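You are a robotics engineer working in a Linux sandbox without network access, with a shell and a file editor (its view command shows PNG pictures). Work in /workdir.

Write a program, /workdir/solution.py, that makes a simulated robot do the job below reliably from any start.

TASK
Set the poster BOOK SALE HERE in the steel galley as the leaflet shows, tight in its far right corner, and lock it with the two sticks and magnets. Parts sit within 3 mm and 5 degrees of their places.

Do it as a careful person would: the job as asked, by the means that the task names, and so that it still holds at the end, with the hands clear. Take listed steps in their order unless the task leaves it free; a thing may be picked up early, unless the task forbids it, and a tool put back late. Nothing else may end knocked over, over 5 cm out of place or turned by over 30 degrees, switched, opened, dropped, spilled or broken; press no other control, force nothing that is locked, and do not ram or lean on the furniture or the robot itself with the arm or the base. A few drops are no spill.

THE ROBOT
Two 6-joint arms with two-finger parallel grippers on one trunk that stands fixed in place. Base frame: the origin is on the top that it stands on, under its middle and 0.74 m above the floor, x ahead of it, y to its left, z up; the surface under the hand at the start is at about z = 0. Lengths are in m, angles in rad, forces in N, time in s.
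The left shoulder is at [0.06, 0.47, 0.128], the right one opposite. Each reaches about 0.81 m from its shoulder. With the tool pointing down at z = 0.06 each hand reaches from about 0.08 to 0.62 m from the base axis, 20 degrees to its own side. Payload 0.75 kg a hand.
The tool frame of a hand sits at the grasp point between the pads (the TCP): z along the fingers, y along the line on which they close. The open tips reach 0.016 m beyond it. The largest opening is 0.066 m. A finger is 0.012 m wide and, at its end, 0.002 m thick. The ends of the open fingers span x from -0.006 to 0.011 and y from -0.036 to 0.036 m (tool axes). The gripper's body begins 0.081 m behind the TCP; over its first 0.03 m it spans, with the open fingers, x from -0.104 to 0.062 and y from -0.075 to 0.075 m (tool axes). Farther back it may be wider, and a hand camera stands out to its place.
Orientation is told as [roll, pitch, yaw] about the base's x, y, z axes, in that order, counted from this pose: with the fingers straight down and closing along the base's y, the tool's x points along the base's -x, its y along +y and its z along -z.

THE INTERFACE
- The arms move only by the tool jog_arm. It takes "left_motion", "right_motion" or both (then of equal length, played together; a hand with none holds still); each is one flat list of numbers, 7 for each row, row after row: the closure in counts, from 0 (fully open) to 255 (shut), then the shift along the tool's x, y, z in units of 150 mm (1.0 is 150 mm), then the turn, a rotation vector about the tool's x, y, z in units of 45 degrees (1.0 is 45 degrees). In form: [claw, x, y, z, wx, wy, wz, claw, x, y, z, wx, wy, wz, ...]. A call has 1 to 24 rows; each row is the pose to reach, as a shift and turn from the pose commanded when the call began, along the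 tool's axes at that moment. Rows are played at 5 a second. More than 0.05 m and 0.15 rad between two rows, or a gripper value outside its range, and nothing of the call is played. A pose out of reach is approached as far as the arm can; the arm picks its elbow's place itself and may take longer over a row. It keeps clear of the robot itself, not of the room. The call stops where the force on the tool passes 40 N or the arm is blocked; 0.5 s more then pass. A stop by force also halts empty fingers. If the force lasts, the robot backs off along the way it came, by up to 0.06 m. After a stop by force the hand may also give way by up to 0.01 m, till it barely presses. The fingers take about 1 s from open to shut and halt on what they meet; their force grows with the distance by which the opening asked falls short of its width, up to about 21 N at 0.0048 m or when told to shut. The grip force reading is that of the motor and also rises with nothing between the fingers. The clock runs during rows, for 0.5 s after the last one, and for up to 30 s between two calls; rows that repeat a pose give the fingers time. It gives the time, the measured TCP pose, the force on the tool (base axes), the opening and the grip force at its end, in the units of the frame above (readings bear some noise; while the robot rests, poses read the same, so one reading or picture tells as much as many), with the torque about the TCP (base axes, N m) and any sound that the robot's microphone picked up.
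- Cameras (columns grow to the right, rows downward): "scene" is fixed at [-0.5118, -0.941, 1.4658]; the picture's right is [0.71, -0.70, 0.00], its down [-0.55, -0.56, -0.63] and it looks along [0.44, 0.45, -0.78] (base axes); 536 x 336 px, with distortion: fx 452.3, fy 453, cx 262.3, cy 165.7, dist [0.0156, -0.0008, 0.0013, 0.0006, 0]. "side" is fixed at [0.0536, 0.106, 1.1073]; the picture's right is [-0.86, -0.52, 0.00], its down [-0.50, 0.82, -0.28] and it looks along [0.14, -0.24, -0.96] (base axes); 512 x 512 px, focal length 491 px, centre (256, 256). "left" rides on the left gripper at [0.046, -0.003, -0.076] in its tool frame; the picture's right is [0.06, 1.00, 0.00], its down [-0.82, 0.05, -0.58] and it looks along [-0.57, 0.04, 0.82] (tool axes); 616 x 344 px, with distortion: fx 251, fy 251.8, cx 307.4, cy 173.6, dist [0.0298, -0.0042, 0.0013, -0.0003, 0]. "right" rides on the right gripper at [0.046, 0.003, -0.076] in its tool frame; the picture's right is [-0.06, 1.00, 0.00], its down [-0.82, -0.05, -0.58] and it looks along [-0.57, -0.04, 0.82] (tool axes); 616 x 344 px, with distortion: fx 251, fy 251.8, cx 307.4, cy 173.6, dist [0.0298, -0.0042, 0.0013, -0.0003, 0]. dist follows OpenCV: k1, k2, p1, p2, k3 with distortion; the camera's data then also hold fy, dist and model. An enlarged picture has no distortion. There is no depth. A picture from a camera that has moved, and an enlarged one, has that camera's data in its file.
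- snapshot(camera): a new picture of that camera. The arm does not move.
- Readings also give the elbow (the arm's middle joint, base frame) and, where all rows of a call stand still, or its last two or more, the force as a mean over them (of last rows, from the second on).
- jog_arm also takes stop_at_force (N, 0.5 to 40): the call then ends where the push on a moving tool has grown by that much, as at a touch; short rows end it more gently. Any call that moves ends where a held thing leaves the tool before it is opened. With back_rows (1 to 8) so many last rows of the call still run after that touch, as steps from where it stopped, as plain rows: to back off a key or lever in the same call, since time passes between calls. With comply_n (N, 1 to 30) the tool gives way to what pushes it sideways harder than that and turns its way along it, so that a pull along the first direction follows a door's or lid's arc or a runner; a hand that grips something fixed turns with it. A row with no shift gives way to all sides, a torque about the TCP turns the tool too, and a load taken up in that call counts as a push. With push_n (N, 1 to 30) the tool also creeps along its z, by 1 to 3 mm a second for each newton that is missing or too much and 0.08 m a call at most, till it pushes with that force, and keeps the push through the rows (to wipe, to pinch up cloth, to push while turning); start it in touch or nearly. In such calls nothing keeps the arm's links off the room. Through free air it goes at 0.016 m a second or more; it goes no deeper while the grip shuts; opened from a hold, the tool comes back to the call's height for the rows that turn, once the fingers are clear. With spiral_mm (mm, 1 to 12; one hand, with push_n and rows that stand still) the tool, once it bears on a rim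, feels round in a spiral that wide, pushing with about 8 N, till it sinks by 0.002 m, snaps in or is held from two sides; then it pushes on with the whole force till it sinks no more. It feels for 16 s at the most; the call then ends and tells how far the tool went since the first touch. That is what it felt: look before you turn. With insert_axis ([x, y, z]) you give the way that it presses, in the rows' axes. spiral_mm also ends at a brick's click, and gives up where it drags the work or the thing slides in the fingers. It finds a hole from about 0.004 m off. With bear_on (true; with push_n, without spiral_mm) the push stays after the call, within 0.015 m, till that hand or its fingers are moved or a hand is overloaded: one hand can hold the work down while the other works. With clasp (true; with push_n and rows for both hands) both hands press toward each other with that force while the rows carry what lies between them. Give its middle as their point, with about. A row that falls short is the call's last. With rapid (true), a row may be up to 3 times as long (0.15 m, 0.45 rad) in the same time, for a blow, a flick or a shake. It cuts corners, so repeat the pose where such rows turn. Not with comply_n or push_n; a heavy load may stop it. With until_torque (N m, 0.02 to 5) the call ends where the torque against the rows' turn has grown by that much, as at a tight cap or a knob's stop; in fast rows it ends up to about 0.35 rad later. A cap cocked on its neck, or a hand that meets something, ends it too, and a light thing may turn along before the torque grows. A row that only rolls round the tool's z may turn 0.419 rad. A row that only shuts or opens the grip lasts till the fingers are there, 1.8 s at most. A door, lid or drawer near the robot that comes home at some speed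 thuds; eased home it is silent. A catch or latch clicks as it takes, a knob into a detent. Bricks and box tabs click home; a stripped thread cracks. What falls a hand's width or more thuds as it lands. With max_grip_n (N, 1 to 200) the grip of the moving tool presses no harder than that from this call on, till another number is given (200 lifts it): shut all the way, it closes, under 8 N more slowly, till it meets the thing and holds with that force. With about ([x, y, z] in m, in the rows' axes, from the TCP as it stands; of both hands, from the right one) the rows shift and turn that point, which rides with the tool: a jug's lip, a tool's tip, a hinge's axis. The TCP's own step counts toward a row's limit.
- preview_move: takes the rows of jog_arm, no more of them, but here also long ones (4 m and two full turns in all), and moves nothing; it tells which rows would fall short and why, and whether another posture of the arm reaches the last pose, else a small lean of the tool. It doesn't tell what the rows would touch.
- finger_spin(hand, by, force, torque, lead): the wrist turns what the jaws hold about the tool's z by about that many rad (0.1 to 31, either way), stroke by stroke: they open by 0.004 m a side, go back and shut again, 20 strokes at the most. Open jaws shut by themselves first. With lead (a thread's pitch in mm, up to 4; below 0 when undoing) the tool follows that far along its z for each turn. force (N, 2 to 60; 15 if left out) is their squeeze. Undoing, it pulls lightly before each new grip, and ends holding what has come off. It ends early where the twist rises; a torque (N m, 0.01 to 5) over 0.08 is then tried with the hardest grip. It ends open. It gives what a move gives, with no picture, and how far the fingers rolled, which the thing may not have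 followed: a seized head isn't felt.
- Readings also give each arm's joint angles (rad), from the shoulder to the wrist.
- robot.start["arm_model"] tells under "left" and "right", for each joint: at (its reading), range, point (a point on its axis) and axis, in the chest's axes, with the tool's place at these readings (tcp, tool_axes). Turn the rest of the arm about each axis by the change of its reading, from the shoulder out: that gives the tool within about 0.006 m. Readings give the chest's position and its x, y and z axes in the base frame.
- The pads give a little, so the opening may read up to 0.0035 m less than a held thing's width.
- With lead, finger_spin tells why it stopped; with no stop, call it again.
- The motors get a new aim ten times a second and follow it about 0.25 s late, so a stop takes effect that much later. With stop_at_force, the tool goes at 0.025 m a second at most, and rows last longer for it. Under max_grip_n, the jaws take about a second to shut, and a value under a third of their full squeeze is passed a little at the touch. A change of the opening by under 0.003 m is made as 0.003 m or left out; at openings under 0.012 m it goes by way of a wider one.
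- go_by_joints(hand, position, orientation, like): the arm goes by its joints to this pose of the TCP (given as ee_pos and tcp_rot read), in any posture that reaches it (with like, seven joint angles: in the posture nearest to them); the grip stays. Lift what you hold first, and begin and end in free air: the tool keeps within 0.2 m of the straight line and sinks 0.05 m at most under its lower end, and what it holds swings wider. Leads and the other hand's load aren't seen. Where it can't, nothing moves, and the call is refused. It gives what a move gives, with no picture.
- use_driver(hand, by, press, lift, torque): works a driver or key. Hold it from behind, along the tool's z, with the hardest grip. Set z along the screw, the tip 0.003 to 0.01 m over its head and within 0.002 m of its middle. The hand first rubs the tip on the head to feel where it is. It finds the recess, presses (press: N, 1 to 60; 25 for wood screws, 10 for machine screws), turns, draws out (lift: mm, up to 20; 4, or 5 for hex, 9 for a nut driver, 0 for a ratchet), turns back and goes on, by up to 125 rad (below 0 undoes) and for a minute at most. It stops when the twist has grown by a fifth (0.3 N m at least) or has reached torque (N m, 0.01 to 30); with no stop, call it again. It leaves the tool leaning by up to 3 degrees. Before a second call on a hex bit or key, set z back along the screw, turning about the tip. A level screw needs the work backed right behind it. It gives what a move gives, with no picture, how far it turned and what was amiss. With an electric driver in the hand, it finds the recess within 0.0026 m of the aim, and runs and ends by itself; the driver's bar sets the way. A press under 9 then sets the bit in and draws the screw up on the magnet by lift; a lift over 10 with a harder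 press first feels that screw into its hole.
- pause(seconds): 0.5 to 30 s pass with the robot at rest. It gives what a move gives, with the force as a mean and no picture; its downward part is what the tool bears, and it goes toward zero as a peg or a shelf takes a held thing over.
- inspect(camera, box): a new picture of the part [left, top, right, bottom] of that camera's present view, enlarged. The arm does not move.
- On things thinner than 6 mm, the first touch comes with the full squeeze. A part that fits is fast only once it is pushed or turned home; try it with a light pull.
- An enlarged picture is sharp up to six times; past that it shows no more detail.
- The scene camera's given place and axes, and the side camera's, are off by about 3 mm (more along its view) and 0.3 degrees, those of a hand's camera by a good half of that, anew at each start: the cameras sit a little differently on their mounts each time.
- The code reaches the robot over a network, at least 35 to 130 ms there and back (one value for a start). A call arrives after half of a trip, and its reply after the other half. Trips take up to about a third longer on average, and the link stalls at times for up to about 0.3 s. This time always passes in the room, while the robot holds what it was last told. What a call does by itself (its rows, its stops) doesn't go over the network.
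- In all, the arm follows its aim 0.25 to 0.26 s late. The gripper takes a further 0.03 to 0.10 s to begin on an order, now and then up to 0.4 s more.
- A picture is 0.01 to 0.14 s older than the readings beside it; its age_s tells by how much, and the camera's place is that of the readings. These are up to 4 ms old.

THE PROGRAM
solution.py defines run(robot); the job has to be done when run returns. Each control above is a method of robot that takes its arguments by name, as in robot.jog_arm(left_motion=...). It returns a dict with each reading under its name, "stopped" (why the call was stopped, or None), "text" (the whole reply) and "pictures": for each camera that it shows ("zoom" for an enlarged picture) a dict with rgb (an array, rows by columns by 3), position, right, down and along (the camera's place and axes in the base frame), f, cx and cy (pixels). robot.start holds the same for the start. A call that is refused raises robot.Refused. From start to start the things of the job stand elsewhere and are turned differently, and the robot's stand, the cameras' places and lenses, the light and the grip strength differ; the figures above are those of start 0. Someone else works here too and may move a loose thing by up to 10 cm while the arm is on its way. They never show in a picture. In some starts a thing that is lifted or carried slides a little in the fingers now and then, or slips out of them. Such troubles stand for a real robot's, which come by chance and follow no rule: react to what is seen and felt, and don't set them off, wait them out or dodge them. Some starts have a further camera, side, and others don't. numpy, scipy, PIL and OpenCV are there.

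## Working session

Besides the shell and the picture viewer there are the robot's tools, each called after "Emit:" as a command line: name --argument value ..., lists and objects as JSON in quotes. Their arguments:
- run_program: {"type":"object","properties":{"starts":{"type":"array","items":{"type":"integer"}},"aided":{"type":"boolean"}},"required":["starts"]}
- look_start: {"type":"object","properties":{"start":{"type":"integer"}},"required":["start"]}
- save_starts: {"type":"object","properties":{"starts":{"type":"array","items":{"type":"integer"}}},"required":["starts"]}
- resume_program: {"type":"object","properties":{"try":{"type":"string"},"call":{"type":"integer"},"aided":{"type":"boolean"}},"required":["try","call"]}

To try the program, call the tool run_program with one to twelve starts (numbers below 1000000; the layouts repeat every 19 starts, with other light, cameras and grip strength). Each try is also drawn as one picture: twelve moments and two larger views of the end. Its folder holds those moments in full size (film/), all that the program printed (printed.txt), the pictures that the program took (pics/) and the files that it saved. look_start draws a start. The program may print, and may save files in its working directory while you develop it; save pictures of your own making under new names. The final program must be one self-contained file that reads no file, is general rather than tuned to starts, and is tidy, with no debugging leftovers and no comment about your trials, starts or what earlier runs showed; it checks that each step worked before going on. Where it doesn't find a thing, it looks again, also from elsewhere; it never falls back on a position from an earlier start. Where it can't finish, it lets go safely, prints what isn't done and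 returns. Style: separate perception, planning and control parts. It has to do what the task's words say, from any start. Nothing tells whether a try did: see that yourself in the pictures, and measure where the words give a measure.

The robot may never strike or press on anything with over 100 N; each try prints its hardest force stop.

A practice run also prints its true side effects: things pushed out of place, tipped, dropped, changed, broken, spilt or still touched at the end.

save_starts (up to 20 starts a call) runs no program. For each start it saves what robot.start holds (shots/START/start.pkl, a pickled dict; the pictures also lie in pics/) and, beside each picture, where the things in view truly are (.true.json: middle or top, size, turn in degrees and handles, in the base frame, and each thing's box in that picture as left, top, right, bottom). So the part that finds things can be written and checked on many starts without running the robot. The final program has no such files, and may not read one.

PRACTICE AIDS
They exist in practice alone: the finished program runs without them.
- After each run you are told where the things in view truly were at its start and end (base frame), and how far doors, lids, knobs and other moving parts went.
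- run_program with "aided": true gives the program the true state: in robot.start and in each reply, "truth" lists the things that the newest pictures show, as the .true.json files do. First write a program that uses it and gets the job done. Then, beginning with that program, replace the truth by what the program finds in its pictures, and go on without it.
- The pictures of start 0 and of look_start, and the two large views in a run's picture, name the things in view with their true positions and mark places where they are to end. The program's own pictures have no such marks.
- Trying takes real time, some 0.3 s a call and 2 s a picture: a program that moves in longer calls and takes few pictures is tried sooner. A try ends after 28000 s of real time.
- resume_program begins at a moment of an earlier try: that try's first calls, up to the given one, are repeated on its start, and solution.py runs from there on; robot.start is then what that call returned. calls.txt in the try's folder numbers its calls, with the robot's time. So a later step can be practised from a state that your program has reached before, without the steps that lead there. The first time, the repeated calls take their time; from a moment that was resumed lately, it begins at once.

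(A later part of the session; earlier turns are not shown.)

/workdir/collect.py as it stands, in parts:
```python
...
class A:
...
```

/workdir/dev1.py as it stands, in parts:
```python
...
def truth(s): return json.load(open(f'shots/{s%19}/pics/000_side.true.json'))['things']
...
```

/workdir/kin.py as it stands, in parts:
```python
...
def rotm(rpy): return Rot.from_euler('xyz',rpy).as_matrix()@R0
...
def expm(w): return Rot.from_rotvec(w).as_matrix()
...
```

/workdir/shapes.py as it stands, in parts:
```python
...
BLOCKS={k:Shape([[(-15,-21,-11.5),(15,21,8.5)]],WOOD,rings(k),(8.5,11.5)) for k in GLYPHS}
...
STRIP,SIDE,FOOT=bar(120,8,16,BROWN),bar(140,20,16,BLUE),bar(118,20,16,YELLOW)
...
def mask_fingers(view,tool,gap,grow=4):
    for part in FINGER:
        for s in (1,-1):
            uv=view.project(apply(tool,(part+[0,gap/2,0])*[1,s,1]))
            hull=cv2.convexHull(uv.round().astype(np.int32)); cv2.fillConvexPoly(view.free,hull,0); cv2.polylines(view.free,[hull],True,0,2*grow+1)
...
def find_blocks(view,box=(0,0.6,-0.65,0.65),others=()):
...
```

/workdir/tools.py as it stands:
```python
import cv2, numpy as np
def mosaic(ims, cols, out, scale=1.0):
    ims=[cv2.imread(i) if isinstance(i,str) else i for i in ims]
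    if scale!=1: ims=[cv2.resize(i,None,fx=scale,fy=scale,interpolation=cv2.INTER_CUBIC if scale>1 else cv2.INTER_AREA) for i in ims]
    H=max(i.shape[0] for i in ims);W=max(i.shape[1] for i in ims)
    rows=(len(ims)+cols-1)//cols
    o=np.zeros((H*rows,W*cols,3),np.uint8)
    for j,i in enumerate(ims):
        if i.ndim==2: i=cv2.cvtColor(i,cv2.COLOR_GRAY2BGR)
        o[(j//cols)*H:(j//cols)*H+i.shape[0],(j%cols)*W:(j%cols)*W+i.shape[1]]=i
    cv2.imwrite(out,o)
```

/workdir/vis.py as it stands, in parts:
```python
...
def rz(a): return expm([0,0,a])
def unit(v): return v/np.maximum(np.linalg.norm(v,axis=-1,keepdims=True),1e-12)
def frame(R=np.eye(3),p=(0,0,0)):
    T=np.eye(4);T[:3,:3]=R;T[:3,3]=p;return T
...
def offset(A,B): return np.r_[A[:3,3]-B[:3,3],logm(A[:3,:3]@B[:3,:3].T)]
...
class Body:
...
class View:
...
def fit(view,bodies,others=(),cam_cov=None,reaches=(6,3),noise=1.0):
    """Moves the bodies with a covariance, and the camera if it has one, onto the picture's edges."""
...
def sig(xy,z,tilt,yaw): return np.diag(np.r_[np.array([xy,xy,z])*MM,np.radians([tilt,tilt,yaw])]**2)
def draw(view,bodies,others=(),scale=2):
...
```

```bash
cd /workdir && cat solution.py; cat collect.py; cat shots/1/pics/000_side.true.json | head -c 3000; ls shots/1/pics
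```

```text
import numpy as np
from scipy.spatial.transform import Rotation as Rot
R0=np.diag([-1.,1,-1])
def rotm(rpy): return Rot.from_euler('xyz',rpy).as_matrix()@R0
def rpy(R): return Rot.from_matrix(R@R0).as_euler('xyz')
def expm(w): return Rot.from_rotvec(w).as_matrix()
def logm(R): return Rot.from_matrix(R).as_rotvec()
J=[0,1,3,4,5,6]
class Kin:
    def __init__(s,m,chest=(0,0,0.128)):
        s.at=np.array(m['at'])[J]; s.pt=np.array(m['point'])[J]+chest; s.ax=np.array(m['axis'])[J]; s.ax/=np.linalg.norm(s.ax,axis=1)[:,None]
        s.tcp=np.array(m['tcp'])+chest; u,_,v=np.linalg.svd(np.array(m['tool_axes']).T); s.R=u@v; s.range=np.array(m['range'])[J]
    def fk(s,q,jac=False):
        R=np.eye(3);t=np.zeros(3);A=[];P=[]
        for i in range(6):
            A.append(R@s.ax[i]);P.append(R@s.pt[i]+t)
            r=expm(s.ax[i]*(q[i]-s.at[i])); t=t+R@(s.pt[i]-r@s.pt[i]); R=R@r
        p=R@s.tcp+t; Rt=R@s.R
        if not jac: return p,Rt
        A=np.array(A);P=np.array(P)
        return p,Rt,np.vstack([np.cross(A,p-P).T,A.T])
    def ik(s,p,R,q):
        q=np.array(q,float)
        for _ in range(50):
            a,b,Jm=s.fk(q,True); e=np.r_[p-a,logm(R@b.T)]
            if np.abs(e).max()<1e-7: break
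            d=np.linalg.solve(Jm.T@Jm+1e-6*np.eye(6),Jm.T@e); q+=d*min(1,0.3/np.abs(d).max())
        return q
import pickle,time
class A:
    def __init__(s,robot,hand,log): s.r=robot;s.h=hand;s.log=log;s.claw=0;s.k=Kin(robot.start['arm_model'][hand])
    def rec(s,r,kind):
        s.log.append(dict(hand=s.h,kind=kind,p=s.p.copy(),R=s.R.copy(),r={k:v for k,v in r.items() if k not in('truth','text')},wall=time.time()))
    def go(s,p,o):
        r=s.r.go_by_joints(hand=s.h,position=list(p),orientation=list(o)); s.p=np.array(p,float); s.R=rotm(o); s.rec(r,'go'); return r
    def jog(s,p,R=None,step=0.04,hold=0,**kw):
        p=np.array(p,float); R=s.R if R is None else R
        d=s.R.T@(p-s.p); w=Rot.from_matrix(s.R.T@R).as_rotvec()
        n=int(max(1,np.ceil(np.linalg.norm(d)/step),np.ceil(np.linalg.norm(w)/0.14)))
        rows=[]
        for i in list(range(1,n+1))+[n]*hold: rows+=[s.claw,*(d*i/n/0.15),*(w*i/n/(np.pi/4))]
        r=s.r.jog_arm(**{s.h+'_motion':[float(x) for x in rows]},**kw); s.p=p; s.R=R; s.rec(r,'jog'); return r
    def snap(s):
        r=s.r.snapshot(camera=s.h); s.rec(r,'snap')
def proj(p,X):
    d=np.array(X)-p['position']
    return p['cx']+p['f']*(d@p['right'])/(d@p['along']), p['cy']+p['f']*(d@p['down'])/(d@p['along'])
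def ori(yaw,lean): return expm([0,0,np.radians(yaw)])@expm([0,-np.radians(lean),0])@R0
import os,socket
def run(robot):
    print(os.cpu_count(),socket.gethostname(),os.getcwd())
    log=[];t0=time.time()
    L=A(robot,'left',log);Rr=A(robot,'right',log)
    L.go([0.25,0.45,0.3],[0,0,0]); Rr.go([0.25,-0.45,0.3],[0,0,0])
    side=robot.start['pictures']['side']; zs=[]
    for roll in (0,90):
        R=ori(70,88)@expm([0,0,np.radians(roll)])
        Rr.go([0.3,0.0,0.2],rpy(R))
        u=np.array(proj(side,np.array([0.3,0,0.2])-0.04*R[:,2]))
        zs.append((log[-1],robot.inspect(camera='side',box=[int(v) for v in np.r_[u-55,u+55]])['pictures']['zoom']))
    Rr.go([0.3,-0.3,0.25],[0,0,0])
    for a,sg in ((Rr,-1),(L,1)):
        a.jog([0.17,sg*0.15,0.08],ori(-sg*90,-10))
        for c in (0,60,100,140,180,220,255):
            a.claw=c; a.jog(a.p,hold=3); a.snap()
            if c in (0,255): zs.append((log[-1],robot.inspect(camera=a.h,box=[190,80,430,200])['pictures']['zoom']))
        a.claw=0; a.jog([0.3,sg*0.4,0.2],ori(0,0))
    rng=np.random.default_rng(0)
    for a,sg in ((Rr,-1),(L,1)):
        for r in (0.15,0.25,0.35,0.45,0.55,0.62):
            lean=max(0,(r-0.5)*250); az=-sg*0.5
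            a.jog([0.06+r*np.cos(az),sg*0.47+r*np.sin(az),0.13] if r<0.45 else [0.06+r*np.cos(2*az),sg*0.47+r*np.sin(2*az),0.13],ori(np.degrees(az),lean),hold=1)
            q=a.k.ik(a.p,a.R,np.array(log[-1]['r'][a.h+'_joint angles'])[J])
            for k in range(3):
                d=rng.choice([-1,1],6)*np.array([.02,.04,.04,.03,.03,.03])
                for s in (1,-1):
                    p,R=a.k.fk(q+s*d); a.jog(p,R,step=0.01)
        a.jog([0.3,sg*0.4,0.2],ori(0,0))
    pickle.dump((log,robot.start['arm_model'],zs),open('log.pkl','wb'))
    print(time.time()-t0)
import numpy as np
from scipy.spatial.transform import Rotation as Rot
R0=np.diag([-1.,1,-1])
def rotm(rpy): return Rot.from_euler('xyz',rpy).as_matrix()@R0
def rpy(R): return Rot.from_matrix(R@R0).as_euler('xyz')
def expm(w): return Rot.from_rotvec(w).as_matrix()
def logm(R): return Rot.from_matrix(R).as_rotvec()
J=[0,1,3,4,5,6]
class Kin:
    def __init__(s,m,chest=(0,0,0.128)):
        s.at=np.array(m['at'])[J]; s.pt=np.array(m['point'])[J]+chest; s.ax=np.array(m['axis'])[J]; s.ax/=np.linalg.norm(s.ax,axis=1)[:,None]
        s.tcp=np.array(m['tcp'])+chest; u,_,v=np.linalg.svd(np.array(m['tool_axes']).T); s.R=u@v; s.range=np.array(m['range'])[J]
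    def fk(s,q,jac=False):
        R=np.eye(3);t=np.zeros(3);A=[];P=[]
        for i in range(6):
            A.append(R@s.ax[i]);P.append(R@s.pt[i]+t)
            r=expm(s.ax[i]*(q[i]-s.at[i])); t=t+R@(s.pt[i]-r@s.pt[i]); R=R@r
        p=R@s.tcp+t; Rt=R@s.R
        if not jac: return p,Rt
        A=np.array(A);P=np.array(P)
        return p,Rt,np.vstack([np.cross(A,p-P).T,A.T])
    def ik(s,p,R,q):
        q=np.array(q,float)
        for _ in range(50):
            a,b,Jm=s.fk(q,True); e=np.r_[p-a,logm(R@b.T)]
            if np.abs(e).max()<1e-7: break
            d=np.linalg.solve(Jm.T@Jm+1e-6*np.eye(6),Jm.T@e); q+=d*min(1,0.3/np.abs(d).max())
        return q
import pickle,time
class A:
    def __init__(s,robot,hand,log): s.r=robot;s.h=hand;s.log=log;s.claw=0;s.k=Kin(robot.start['arm_model'][hand])
    def rec(s,r,kind):
        s.log.append(dict(hand=s.h,kind=kind,p=s.p.copy(),R=s.R.copy(),r={k:v for k,v in r.items() if k not in('truth','text')},wall=time.time()))
    def go(s,p,o):
        r=s.r.go_by_joints(hand=s.h,position=list(p),orientation=list(o)); s.p=np.array(p,float); s.R=rotm(o); s.rec(r,'go'); return r
    def jog(s,p,R=None,step=0.04,hold=0,**kw):
        p=np.array(p,float); R=s.R if R is None else R
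        d=s.R.T@(p-s.p); w=Rot.from_matrix(s.R.T@R).as_rotvec()
        n=int(max(1,np.ceil(np.linalg.norm(d)/step),np.ceil(np.linalg.norm(w)/0.14)))
        rows=[]
        for i in list(range(1,n+1))+[n]*hold: rows+=[s.claw,*(d*i/n/0.15),*(w*i/n/(np.pi/4))]
        r=s.r.jog_arm(**{s.h+'_motion':[float(x) for x in rows]},**kw); s.p=p; s.R=R; s.rec(r,'jog'); return r
    def snap(s):
        r=s.r.snapshot(camera=s.h); s.rec(r,'snap')
def proj(p,X):
    d=np.array(X)-p['position']
    return p['cx']+p['f']*(d@p['right'])/(d@p['along']), p['cy']+p['f']*(d@p['down'])/(d@p['along'])
def ori(yaw,lean): return expm([0,0,np.radians(yaw)])@expm([0,-np.radians(lean),0])@R0
def run(robot):
    log=[];t0=time.time()
    L=A(robot,'left',log);Rr=A(robot,'right',log)
    L.go([0.25,0.45,0.3],[0,0,0]); Rr.go([0.25,-0.45,0.3],[0,0,0])
    for a,sg in ((Rr,-1),(L,1)):
        for (x,y,z,yaw,lean) in [(0.20,0.40,0.22,0,0),(0.40,0.35,0.22,0,0),(0.22,0.15,0.22,0,0),(0.36,0.12,0.2,0,0),(0.36,0.05,0.12,0,20),(0.36,0.05,0.12,-90,20),(0.33,0.1,0.12,-90,0),(0.33,0.1,0.15,-170,-10),(0.33,0.1,0.15,-40,0),(0.33,0.1,0.15,80,-15),(0.3,0.3,0.12,40,0),(0.3,0.45,0.3,0,0)]:
            a.claw=255 if yaw==-40 else 0
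            a.jog([x,sg*y,z],ori(sg*yaw,lean),hold=1); a.snap()
    Rr.go([0.1,-0.75,0.35],[0,0,-1.2]); L.go([0.1,0.75,0.35],[0,0,1.2])
    fixed=[]
    for c in ('scene','side'):
        if c not in robot.start['pictures']: continue
        p=robot.snapshot(camera=c)['pictures'][c]; fixed.append((c,p))
        for y in (-0.3,0,0.3):
            uv=np.array([proj(p,[x,y+dy,0.02]) for x in (0.2,0.5) for dy in (-0.16,0.16)])
            H,W=p['rgb'].shape[:2]
            b=np.r_[np.maximum(uv.min(0),0),np.minimum(uv.max(0),[W,H])]
            try: fixed.append((c,robot.inspect(camera=c,box=[int(v) for v in b])['pictures']['zoom']))
            except robot.Refused as e: print(e)
    pickle.dump((log,robot.start['arm_model'],fixed),open('log.pkl','wb'))
    print(time.time()-t0)
{"time_s": 0.0, "things": [{"name": "letter b block", "centre": [0.137, -0.113, 0.012], "size": [0.03, 0.042, 0.023], "yaw": 33.0, "tilt": 0, "foot_top_z": [0.0, 0.023], "box": [225, 316, 245, 332]}, {"name": "letter o block", "centre": [0.166, 0.276, 0.012], "size": [0.03, 0.042, 0.023], "yaw": 139.0, "tilt": 0, "foot_top_z": [0.0, 0.023], "box": [86, 216, 105, 239]}, {"name": "letter o block", "centre": [0.339, -0.396, 0.021], "size": [0.03, 0.042, 0.023], "yaw": -25.0, "tilt": 0, "foot_top_z": [0.009, 0.032], "box": [383, 299, 408, 324]}, {"name": "letter k block", "centre": [0.199, 0.375, 0.018], "size": [0.03, 0.042, 0.023], "yaw": 41.0, "tilt": 16, "foot_top_z": [0.0, 0.036], "box": [58, 185, 80, 203]}, {"name": "thin spacing strip", "centre": [0.405, 0.165, 0.017], "size": [0.12, 0.008, 0.016], "yaw": -90.0, "tilt": 0, "foot_top_z": [0.009, 0.025], "box": [171, 154, 217, 183]}, {"name": "letter s block", "centre": [0.256, -0.238, 0.021], "size": [0.03, 0.042, 0.023], "yaw": 22.0, "tilt": 0, "foot_top_z":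 [0.009, 0.032], "box": [302, 297, 316, 315]}, {"name": "letter a block", "centre": [0.336, 0.212, 0.021], "size": [0.03, 0.042, 0.023], "yaw": 45.0, "tilt": 0, "foot_top_z": [0.009, 0.032], "box": [150, 171, 171, 190]}, {"name": "letter l block", "centre": [0.365, 0.36, 0.021], "size": [0.03, 0.042, 0.023], "yaw": -50.0, "tilt": 0, "foot_top_z": [0.009, 0.032], "box": [108, 132, 123, 153]}, {"name": "letter e block", "centre": [0.238, 0.135, 0.021], "size": [0.03, 0.042, 0.023], "yaw": 75.0, "tilt": 0, "foot_top_z": [0.009, 0.032], "box": [153, 219, 176, 242]}, {"name": "thin spacing strip", "centre": [0.5, 0.151, 0.017], "size": [0.12, 0.008, 0.016], "yaw": -99.0, "tilt": 0, "foot_top_z": [0.009, 0.025], "box": [201, 123, 241, 157]}, {"name": "letter h block", "centre": [0.357, 0.273, 0.021], "size": [0.03, 0.042, 0.023], "yaw": 7.0, "tilt": 0, "foot_top_z": [0.009, 0.032], "box": [133, 151, 155, 172]}, {"name": "letter e block", "centre": [0.186, -0.317, 0.016], "size": [0.03, 0.042, 0.023], "yaw": -107.0, "tilt": 13, "foot_top_z": [0.0, 0.032], "box": [316, 352, 330, 365]}, {"name": "letter r block", "centre": [0.271, -0.171, 0.021], "size": [0.03, 0.042, 0.023], "yaw": 103.0, "tilt": 0, "foot_top_z": [0.009, 0.032], "box": [280, 274, 299, 298]}, {"name": "letter e block", "centre": [0.427, -0.416, 0.021], "size": [0.03, 0.042, 0.023], "yaw": 171.0, "tilt": 0, "foot_top_z": [0.009, 0.032], "box": [409, 271, 435, 295]}, {"name": "long side stick", "centre": [0.405, -0.245, 0.017], "size": [0.14, 0.02, 0.016], "yaw": -90.0, "tilt": 0, "foot_top_z": [0.009, 0.025], "box": [319, 234, 378, 273]}, {"name": "short foot stick", "centre": [0.46, -0.245, 0.017], "size": [0.118, 0.02, 0.016], "yaw": -90.0, "tilt": 0, "foot_top_z": [0.009, 0.025], "box": [335, 217, 385, 251]}]}000_left.json
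000_left.png
000_left.true.json
000_right.json
000_right.png
000_right.true.json
000_scene.json
000_scene.png
000_scene.true.json
000_side.json
000_side.png
000_side.true.json
```

View /workdir/start0/pics/000_scene.png

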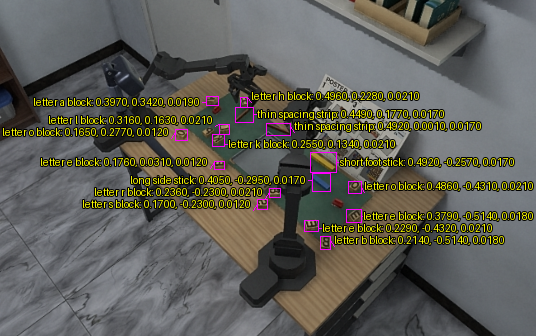

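View /workdir/start0/pics/000_side.png

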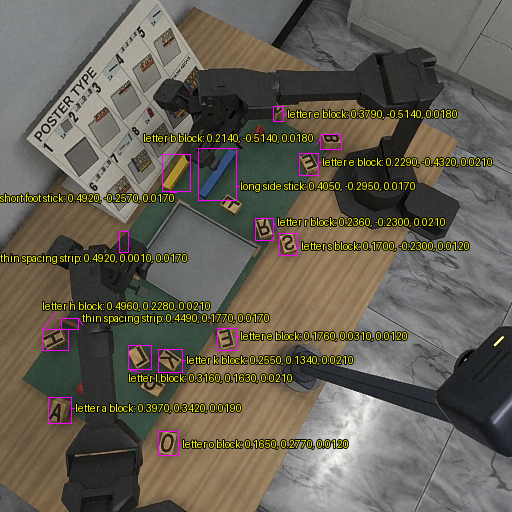

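```bash
cd /workdir && cat > dev7.py <<'E'
# true camera pose from truth bodies
from shapes import *
from dev1 import truth
from kin import rotm,Kin,J
from tools import *
import pickle,time,sys,json
def tbodies(s):
    out=[]
    for t in truth(s):
        n=t['name']
        if t['tilt']>1: continue
        if 'block' in n: L=n.split()[1].upper(); sh=BLOCKS[L]
        elif 'strip' in n: L='strip'; sh=STRIP
        elif 'side' in n: L='side'; sh=SIDE
        elif 'foot' in n: L='foot'; sh=FOOT
        else: continue
        c=np.array(t['centre']); z0=0.009 if t['foot_top_z'][0]>0.005 else 0
        c[2]=z0+(0.0115 if 'block' in n else 0.008)
        out.append(Body(L,sh,frame(rz(np.radians(t['yaw'])),c),sig(0.3,0.1,0.05,0.3)))
    return out
def kabsch2(A,B):
    a,b=A.mean(0),B.mean(0); H=(A-a).T@(B-b); ang=np.arctan2(H[0,1]-H[1,0],H[0,0]+H[1,1]); R=rz(ang); t=np.r_[b,0]-R@np.r_[a,0]; return frame(R,t)
if __name__=='__main__':
  res=[]
  for s in range(6):
    log,m,fx=pickle.load(open(f'runs/005_start{s}/log.pkl','rb'))
    ims=[]
    for l in log:
        h=l['hand']
        if l['kind']!='snap': r=l['r']; cmd=l; continue
        pic=l['r']['pictures'][h]
        v=View(pic); tool=frame(rotm(r[h+'_tcp_rot']),r[h+'_ee_pos']); mask_fingers(v,tool,r[h+'_finger_gap'],8)
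        T0=v.T.copy()
        F=[b for b in find_blocks(v) if b.final>0.65 and b.score>0.55]
        B=tbodies(s); pairs=[]
        for f in F:
            c=[b for b in B if b.name==f.name and np.linalg.norm(b.T[:3,3]-f.T[:3,3])<0.045]
            if c: pairs.append((f,c[0]))
        best=None
        for f,b in pairs:
            # rotate camera so the ray to f goes through b
            a=unit(f.T[:3,3]-T0[:3,3]); c=unit(b.T[:3,3]-T0[:3,3])
            v.T=frame(expm(np.cross(a,c))@T0[:3,:3],T0[:3,3]); B=tbodies(s)
            rr=fit(v,B,[],sig(8,8,2,2),reaches=(10,6,4,3,3))
            sc=(rr.score*rr.count).sum()
            if best is None or sc>best[0]: best=(sc,rr,v.T.copy(),B)
        if best is None: continue
        sc,rr,v.T,B=best
        d=offset(v.T,T0); sd=np.sqrt(np.diag(rr.cam_cov))
        print(s,h,len(pairs),f'{sc:.0f} {sc/rr.count.sum():.2f}',np.round(d[:3]*1e3,1),np.round(np.degrees(d[3:]),2),np.round(sd[:3]*1e3,1),np.round(np.degrees(sd[3:]),2))
        res.append(dict(s=s,h=h,T=v.T,T0=T0,cov=rr.cam_cov,r=r,score=sc/rr.count.sum(),n=sc,cmd=(cmd['p'],cmd['R']),m=m[h]))
        ims.append(draw(v,B,scale=1))
    mosaic(ims[:12],3,f'tmp/c{s}.png')
  pickle.dump(res,open('tmp/cams.pkl','wb'))
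E
OMP_NUM_THREADS=1 python dev7.py
```

```text
0 right 3 384 0.75 [ 6.5 -3.3 -1.2] [-2.14  0.99  0.45] [0.6 1.3 0.7] [0.23 0.12 0.08]
0 right 1 200 0.77 [10.5 -2.6  2.3] [-1.91  2.34  0.78] [2.4 1.8 1.1] [0.29 0.5  0.19]
0 right 2 361 0.83 [ 7.5 -2.7 -3.4] [-2.53 -0.65  0.64] [0.5 0.6 0.4] [0.07 0.1  0.05]
0 right 1 78 0.75 [ 0.8 -0.2  3.5] [-2.44 -1.92  0.82] [4.  4.5 4.7] [0.97 0.87 0.82]
0 right 1 166 0.65 [ 6.7  2.6 -0.2] [-3.15  0.09  0.65] [1.  0.8 0.3] [0.13 0.21 0.08]
0 right 2 192 0.78 [ 3.5 -5.8 -1.8] [-1.79  0.43  1.41] [0.9 1.1 0.5] [0.26 0.17 0.15]
0 left 1 86 0.43 [ 4.4 -5.1  3.3] [-1.39  0.5   1.29] [2.5 2.3 3.8] [0.57 0.45 0.2 ]
0 left 2 499 0.88 [2.7 1.2 5.9] [-0.78  3.43  4.63] [0.6 1.2 0.5] [0.21 0.11 0.07]
0 left 2 234 0.79 [1.9 3.9 5.5] [-1.84  2.96  4.27] [2.2 1.7 1.4] [0.36 0.48 0.13]
0 left 3 257 0.90 [5.2 9.3 0.3] [-0.93  2.71  5.16] [1.6 1.6 1.2] [0.45 0.48 0.16]
0 left 2 158 0.77 [1.5 4.3 4.7] [-1.29  3.29  4.86] [0.9 0.6 0.8] [0.12 0.25 0.07]
0 left 1 194 0.79 [8.6 4.3 5.6] [-1.52  3.52  4.87] [0.9 1.3 0.3] [0.33 0.19 0.09]
0 left 1 92 0.81 [3.4 0.3 3. ] [-3.18  1.71  3.46] [5.5 4.9 4.6] [0.74 0.58 0.51]
1 right 4 441 0.81 [0.  2.2 1.7] [ 1.65  0.19 -1.8 ] [1.  1.5 0.9] [0.23 0.19 0.14]
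1 right 1 252 0.78 [ 3.1 -0.9  1.7] [ 1.87  0.41 -1.91] [2.6 1.6 1.1] [0.31 0.56 0.12]
1 right 3 422 0.85 [0.5 2.5 3.8] [ 1.4   1.46 -1.99] [0.8 0.9 0.8] [0.13 0.19 0.07]
1 right 1 224 0.81 [1.7 0.5 2.5] [ 1.72  1.06 -1.87] [1.4 0.8 0.6] [0.11 0.31 0.06]
1 right 1 129 0.84 [-1.5 -0.  -0.2] [ 2.    0.96 -2.05] [0.8 1.4 0.6] [0.26 0.17 0.12]
1 right 1 242 0.67 [-1.3  3.   1.7] [ 1.47  0.67 -2.22] [1.1 0.6 0.4] [0.07 0.22 0.07]
1 right 3 403 0.87 [ 1.9 -0.8  3.6] [ 1.66  1.2  -2.35] [0.8 0.8 0.7] [0.23 0.17 0.09]
1 right 2 250 0.85 [1.5 0.6 3.1] [ 1.91  0.63 -2.48] [1.  1.1 0.8] [0.18 0.3  0.17]
1 right 2 281 0.80 [1.3 0.6 1.1] [ 1.31 -0.36 -1.56] [2.3 2.1 1.7] [0.33 0.37 0.13]
1 left 2 157 0.79 [ 6.1 -1.6 -2.8] [ 2.14 -0.02  0.8 ] [2.9 1.2 1.8] [0.25 0.55 0.17]
1 left 1 147 0.79 [ 6.1 -1.4 -2.4] [1.73 0.52 0.66] [2.4 2.1 1.6] [0.44 0.52 0.11]
1 left 2 331 0.77 [ 5.9 -0.2 -3.4] [ 1.26 -1.24  0.65] [0.8 1.6 1. ] [0.32 0.19 0.1 ]
1 left 3 421 0.87 [ 4.8 -3.4 -3.6] [ 1.91 -0.89  0.86] [1.2 0.7 0.7] [0.13 0.26 0.09]
1 left 1 223 0.75 [ 0.2 -2.8 -1.8] [ 1.95 -1.32  0.3 ] [0.5 0.3 0.3] [0.07 0.12 0.06]
1 left 2 236 0.86 [ 0.4  1.9 -1. ] [ 1.22 -1.54  0.53] [1.7 1.5 1.1] [0.42 0.46 0.19]
1 left 2 288 0.76 [ 3.3  0.3 -6.2] [ 1.82 -0.66  0.16] [1.3 0.5 0.6] [0.14 0.3  0.11]
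1 left 2 216 0.85 [ 5.1  0.6 -3.3] [ 1.87 -0.2  -0.01] [1.1 1.2 0.8] [0.31 0.4  0.18]
1 left 3 305 0.75 [ 3.4 -3.7  0.1] [2.07 0.63 1.22] [3.  2.1 2.3] [0.38 0.48 0.15]
2 right 3 281 0.77 [-1.6  4.9  3. ] [ 0.26 -0.7  -3.82] [1.6 1.1 1.8] [0.24 0.31 0.13]
2 right 1 268 0.82 [1.9 3.6 2.9] [ 0.43 -0.01 -3.85] [2.3 1.2 1.1] [0.24 0.46 0.12]
2 right 3 468 0.84 [-4.1  6.4  2.5] [ 0.85 -0.36 -3.96] [1.  1.5 1. ] [0.28 0.21 0.1 ]
2 right 1 271 0.92 [-0.1  4.3  4.2] [ 1.07  0.17 -3.93] [2.2 2.7 1.2] [0.54 0.47 0.22]
2 right 1 180 0.74 [-5.7  5.4  2.5] [ 2.31 -0.3  -3.06] [0.8 0.7 0.7] [0.13 0.24 0.12]
2 right 1 170 0.78 [-3.1  0.4  2.9] [ 1.34 -1.22 -3.64] [1.7 1.3 0.8] [0.36 0.49 0.09]
2 right 1 225 0.75 [-7.1  3.5 -0.8] [ 0.72 -1.34 -3.65] [0.9 0.6 0.4] [0.07 0.2  0.07]
2 right 2 275 0.81 [1.2 3.4 3.6] [ 0.67  0.18 -4.01] [0.8 0.6 0.5] [0.16 0.17 0.1 ]
2 right 2 247 0.83 [0.2 4.5 2.9] [ 0.66 -0.61 -3.76] [0.9 1.  1. ] [0.19 0.3  0.17]
2 right 1 247 0.79 [ 6.3 -0.5  2.3] [ 0.45  0.11 -3.33] [2.9 1.6 2. ] [0.26 0.41 0.16]
2 left 3 423 0.76 [ 5.  -2.5  2.6] [-1.56  3.24  1.09] [0.7 1.1 0.7] [0.19 0.14 0.08]
2 left 3 302 0.72 [8.6 3.  3.2] [0.74 3.44 1.37] [0.6 0.6 0.4] [0.09 0.12 0.05]
2 left 1 220 0.79 [8.8 3.6 4. ] [-0.13  3.52  1.17] [1.2 0.9 0.5] [0.11 0.25 0.07]
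2 left 1 257 0.73 [3.1 5.8 1.3] [-0.2   3.31  1.84] [1.1 0.5 0.6] [0.12 0.13 0.13]
2 left 1 88 0.72 [ 2.   9.5 -0.4] [0.97 2.76 2.18] [2.5 1.9 1.9] [0.53 0.59 0.2 ]
2 left 2 145 0.71 [6.  2.8 3.5] [0.14 3.42 1.68] [1.9 1.9 1.2] [0.35 0.47 0.14]
2 left 1 160 0.78 [11.9  8.3  1. ] [-0.26  3.75  1.41] [1.2 1.  0.9] [0.21 0.29 0.15]
2 left 1 223 0.76 [7.4 3.1 2.8] [-1.01  3.09  2.15] [0.9 0.9 1. ] [0.31 0.17 0.15]
2 left 1 247 0.79 [ 4.5 -4.6  3.2] [-2.24  2.4   0.81] [2.9 3.4 1.8] [0.52 0.49 0.12]
3 right 4 445 0.82 [ 0.6 -1.3  2.3] [ 1.42  2.11 -0.15] [0.9 1.4 1.1] [0.26 0.18 0.11]
3 right 4 538 0.89 [ 2.5 -4.4  2.3] [-0.2   2.36 -0.36] [0.7 0.8 0.5] [0.11 0.14 0.06]
3 right 2 239 0.81 [ 1.3 -6.8  5.6] [ 1.1   2.14 -0.05] [2.7 1.6 1.4] [0.36 0.53 0.19]
3 right 1 254 0.63 [ 0.3 -6.5  0.6] [ 0.76  1.98 -0.57] [0.9 0.4 0.6] [0.09 0.13 0.1 ]
3 right 2 175 0.73 [ 2.3 -6.7  0.3] [ 0.45  2.57 -0.69] [1.3 0.6 1.1] [0.2  0.33 0.11]
3 right 2 245 0.74 [ 3.3 -8.7 -2.3] [ 0.08  2.53 -0.79] [1.  1.3 0.9] [0.26 0.24 0.17]
3 right 3 400 0.77 [ 5.9 -5.7  1.2] [ 0.46  2.42 -0.44] [0.6 0.5 0.3] [0.1  0.12 0.06]
3 right 2 327 0.89 [ 2.8 -3.1  1.9] [ 1.06  2.13 -1.13] [0.6 0.8 0.4] [0.23 0.19 0.11]
3 right 2 329 0.76 [ 3.7 -2.3  3.3] [2.14 1.92 0.14] [2.3 1.8 1.5] [0.29 0.35 0.16]
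3 left 3 295 0.77 [ 0.8 -1.5  2.1] [-1.77  2.28  2.27] [0.9 1.7 1.7] [0.27 0.23 0.15]
3 left 1 215 0.88 [ 3.4 -0.1  4. ] [-1.94  2.4   2.49] [2.3 1.3 1.6] [0.22 0.48 0.1 ]
3 left 2 250 0.76 [4.4 2.8 4.2] [0.44 3.06 2.42] [1.2 1.1 2.3] [0.15 0.33 0.12]
3 left 3 302 0.85 [ 2.1 -0.4 -0.1] [0.29 2.19 2.43] [1.4 0.8 0.4] [0.1  0.27 0.09]
3 left 1 130 0.83 [5.2 2.3 2.8] [-0.11  3.07  3.86] [2.6 3.4 2.9] [0.53 0.75 0.59]
3 left 1 146 0.42 [ 4.1 -2.7  0.9] [1.44 3.22 0.69] [1.  0.5 0.5] [0.15 0.26 0.09]
3 left 1 150 0.82 [ 2.6  6.6 -1.6] [-0.19  2.86  3.  ] [2.  1.6 1.5] [0.49 0.63 0.16]
3 left 1 212 0.86 [6.7 5.3 2. ] [-0.41  3.51  2.67] [1.3 0.5 0.6] [0.13 0.31 0.09]
3 left 2 216 0.83 [3.7 2.1 3.6] [-1.29  2.59  3.56] [0.8 1.6 1.1] [0.51 0.23 0.19]
3 left 1 265 0.76 [ 1.9 -1.4  2.3] [-2.61  1.5   1.87] [1.7 1.5 1.5] [0.24 0.28 0.11]
4 right 4 458 0.80 [-0.6  6.4 -0.2] [ 2.16 -0.03 -5.47] [0.7 1.5 0.9] [0.28 0.13 0.1 ]
4 right 5 556 0.80 [-0.6  3.4  0.1] [ 1.94  1.42 -5.65] [0.6 0.6 0.5] [0.1  0.12 0.07]
4 right 2 243 0.79 [2.1 0.4 1. ] [ 2.72  1.19 -5.46] [1.9 1.5 1.5] [0.36 0.35 0.18]
4 right 1 149 0.33 [-9.3  3.1 15.2] [ 1.35 -1.31 -5.43] [1.9 0.6 1.4] [0.19 0.26 0.21]
4 right 2 184 0.77 [-2.9 -6.3 -3.4] [ 2.95  1.14 -5.74] [1.6 1.5 1.2] [0.24 0.47 0.19]
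4 right 2 252 0.74 [ 4.8 -2.8  2.3] [ 1.92  1.93 -6.19] [1.8 1.  1.2] [0.29 0.3  0.24]
4 right 2 264 0.88 [3.6 0.5 0.4] [ 2.48  0.54 -6.46] [1.  1.  0.6] [0.32 0.36 0.12]
4 right 2 292 0.77 [6.2 1.5 0.5] [ 2.35 -0.23 -4.89] [2.9 2.5 2. ] [0.45 0.48 0.13]
4 left 2 221 0.81 [ 2.8 -3.8 -2.7] [ 3.96 -0.48 -0.96] [1.4 3.6 1.8] [0.75 0.3  0.11]
4 left 3 265 0.70 [ 3.7 -0.2 -4.8] [ 1.83 -1.91 -1.29] [1.5 2.1 1.6] [0.43 0.34 0.11]
4 left 2 188 0.77 [ 0.8 -2.6 -5.6] [ 2.56 -1.65 -1.02] [1.7 1.  1. ] [0.21 0.35 0.14]
4 left 1 108 0.78 [ 1.5 -1.9 -2.6] [ 2.06 -1.83 -1.67] [2.8 1.7 2.8] [0.31 0.62 0.38]
4 left 1 438 0.57 [ 1.5 -2.7 -3.6] [ 2.75 -1.64 -2.15] [1.  0.4 0.6] [0.09 0.1  0.12]
4 left 1 74 0.28 [ 8.4 -2.9 17.1] [ 2.93  2.84 -1.28] [2.4 1.1 1.6] [0.28 0.31 0.25]
4 left 2 205 0.72 [ 3.9 -3.  -1.2] [ 2.48 -1.98 -1.54] [1.4 0.8 1. ] [0.19 0.39 0.11]
4 left 3 233 0.71 [-0.5 -4.3 -7.6] [ 2.54 -1.78 -1.99] [0.9 0.6 0.7] [0.15 0.15 0.13]
4 left 2 228 0.82 [ 1.3 -0.8 -5.9] [ 2.57 -0.98 -2.3 ] [0.6 1.  0.4] [0.34 0.18 0.09]
4 left 2 186 0.77 [ 0.2 -3.4 -1.4] [ 3.38  0.58 -0.49] [2.9 2.4 2.6] [0.44 0.45 0.17]
5 right 2 167 0.79 [-0.8 -3.   1.9] [-2.39 -1.99  2.59] [2.  1.3 2.6] [0.37 0.37 0.15]
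5 right 2 430 0.91 [-3.1 -1.3 -0.2] [ 0.21 -2.57  2.82] [0.7 1.4 0.9] [0.25 0.17 0.1 ]
5 right 3 319 0.84 [-2.5 13.1  3.3] [-0.17 -2.67  3.52] [0.7 0.8 0.8] [0.21 0.19 0.09]
5 right 2 321 0.84 [-11.9   5.9  -1.4] [-0.47 -3.25  3.19] [0.6 0.7 0.5] [0.17 0.14 0.07]
5 right 1 150 0.95 [-5.8 -0.7 -1.7] [-0.94 -1.8   3.83] [1.1 1.4 0.7] [0.45 0.37 0.21]
5 right 1 162 0.90 [-0.5 -4.6  0.7] [-2.7  -0.98  2.24] [3.8 2.2 3.3] [0.44 0.65 0.16]
5 left 5 471 0.87 [ 2.6 -0.7  0.2] [-0.38  1.49  0.91] [0.7 1.4 0.6] [0.23 0.13 0.1 ]
5 left 2 297 0.92 [6.  0.5 1.5] [-0.64  2.14  0.9 ] [2.1 1.  0.7] [0.2  0.44 0.09]
5 left 4 471 0.79 [4.6 2.2 0.9] [0.49 1.41 0.93] [0.6 0.5 0.3] [0.07 0.11 0.04]
5 left 1 216 0.90 [3.9 2.9 1. ] [0.09 1.39 0.81] [1.4 1.  0.6] [0.14 0.29 0.06]
5 left 1 271 0.69 [7.  0.6 3.8] [0.9  1.87 0.24] [0.8 0.5 0.7] [0.14 0.12 0.11]
5 left 1 145 0.80 [ 2.3  5.5 -1.7] [0.42 1.58 1.22] [0.7 1.3 0.3] [0.21 0.15 0.1 ]
5 left 1 191 0.66 [3.3 1.5 1. ] [0.26 1.47 1.01] [1.5 0.8 0.4] [0.08 0.33 0.08]
5 left 1 151 0.84 [ 3.9  5.1 -0.3] [0.07 1.52 0.65] [1.8 1.  0.8] [0.22 0.34 0.21]
5 left 3 227 0.86 [ 5.1  1.9 -0.3] [-0.06  1.71  1.25] [1.4 0.8 0.9] [0.27 0.49 0.12]
5 left 3 486 0.83 [ 2.8 -3.   0.2] [-0.53  1.33  0.75] [1.6 2.1 1. ] [0.34 0.26 0.09]
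```

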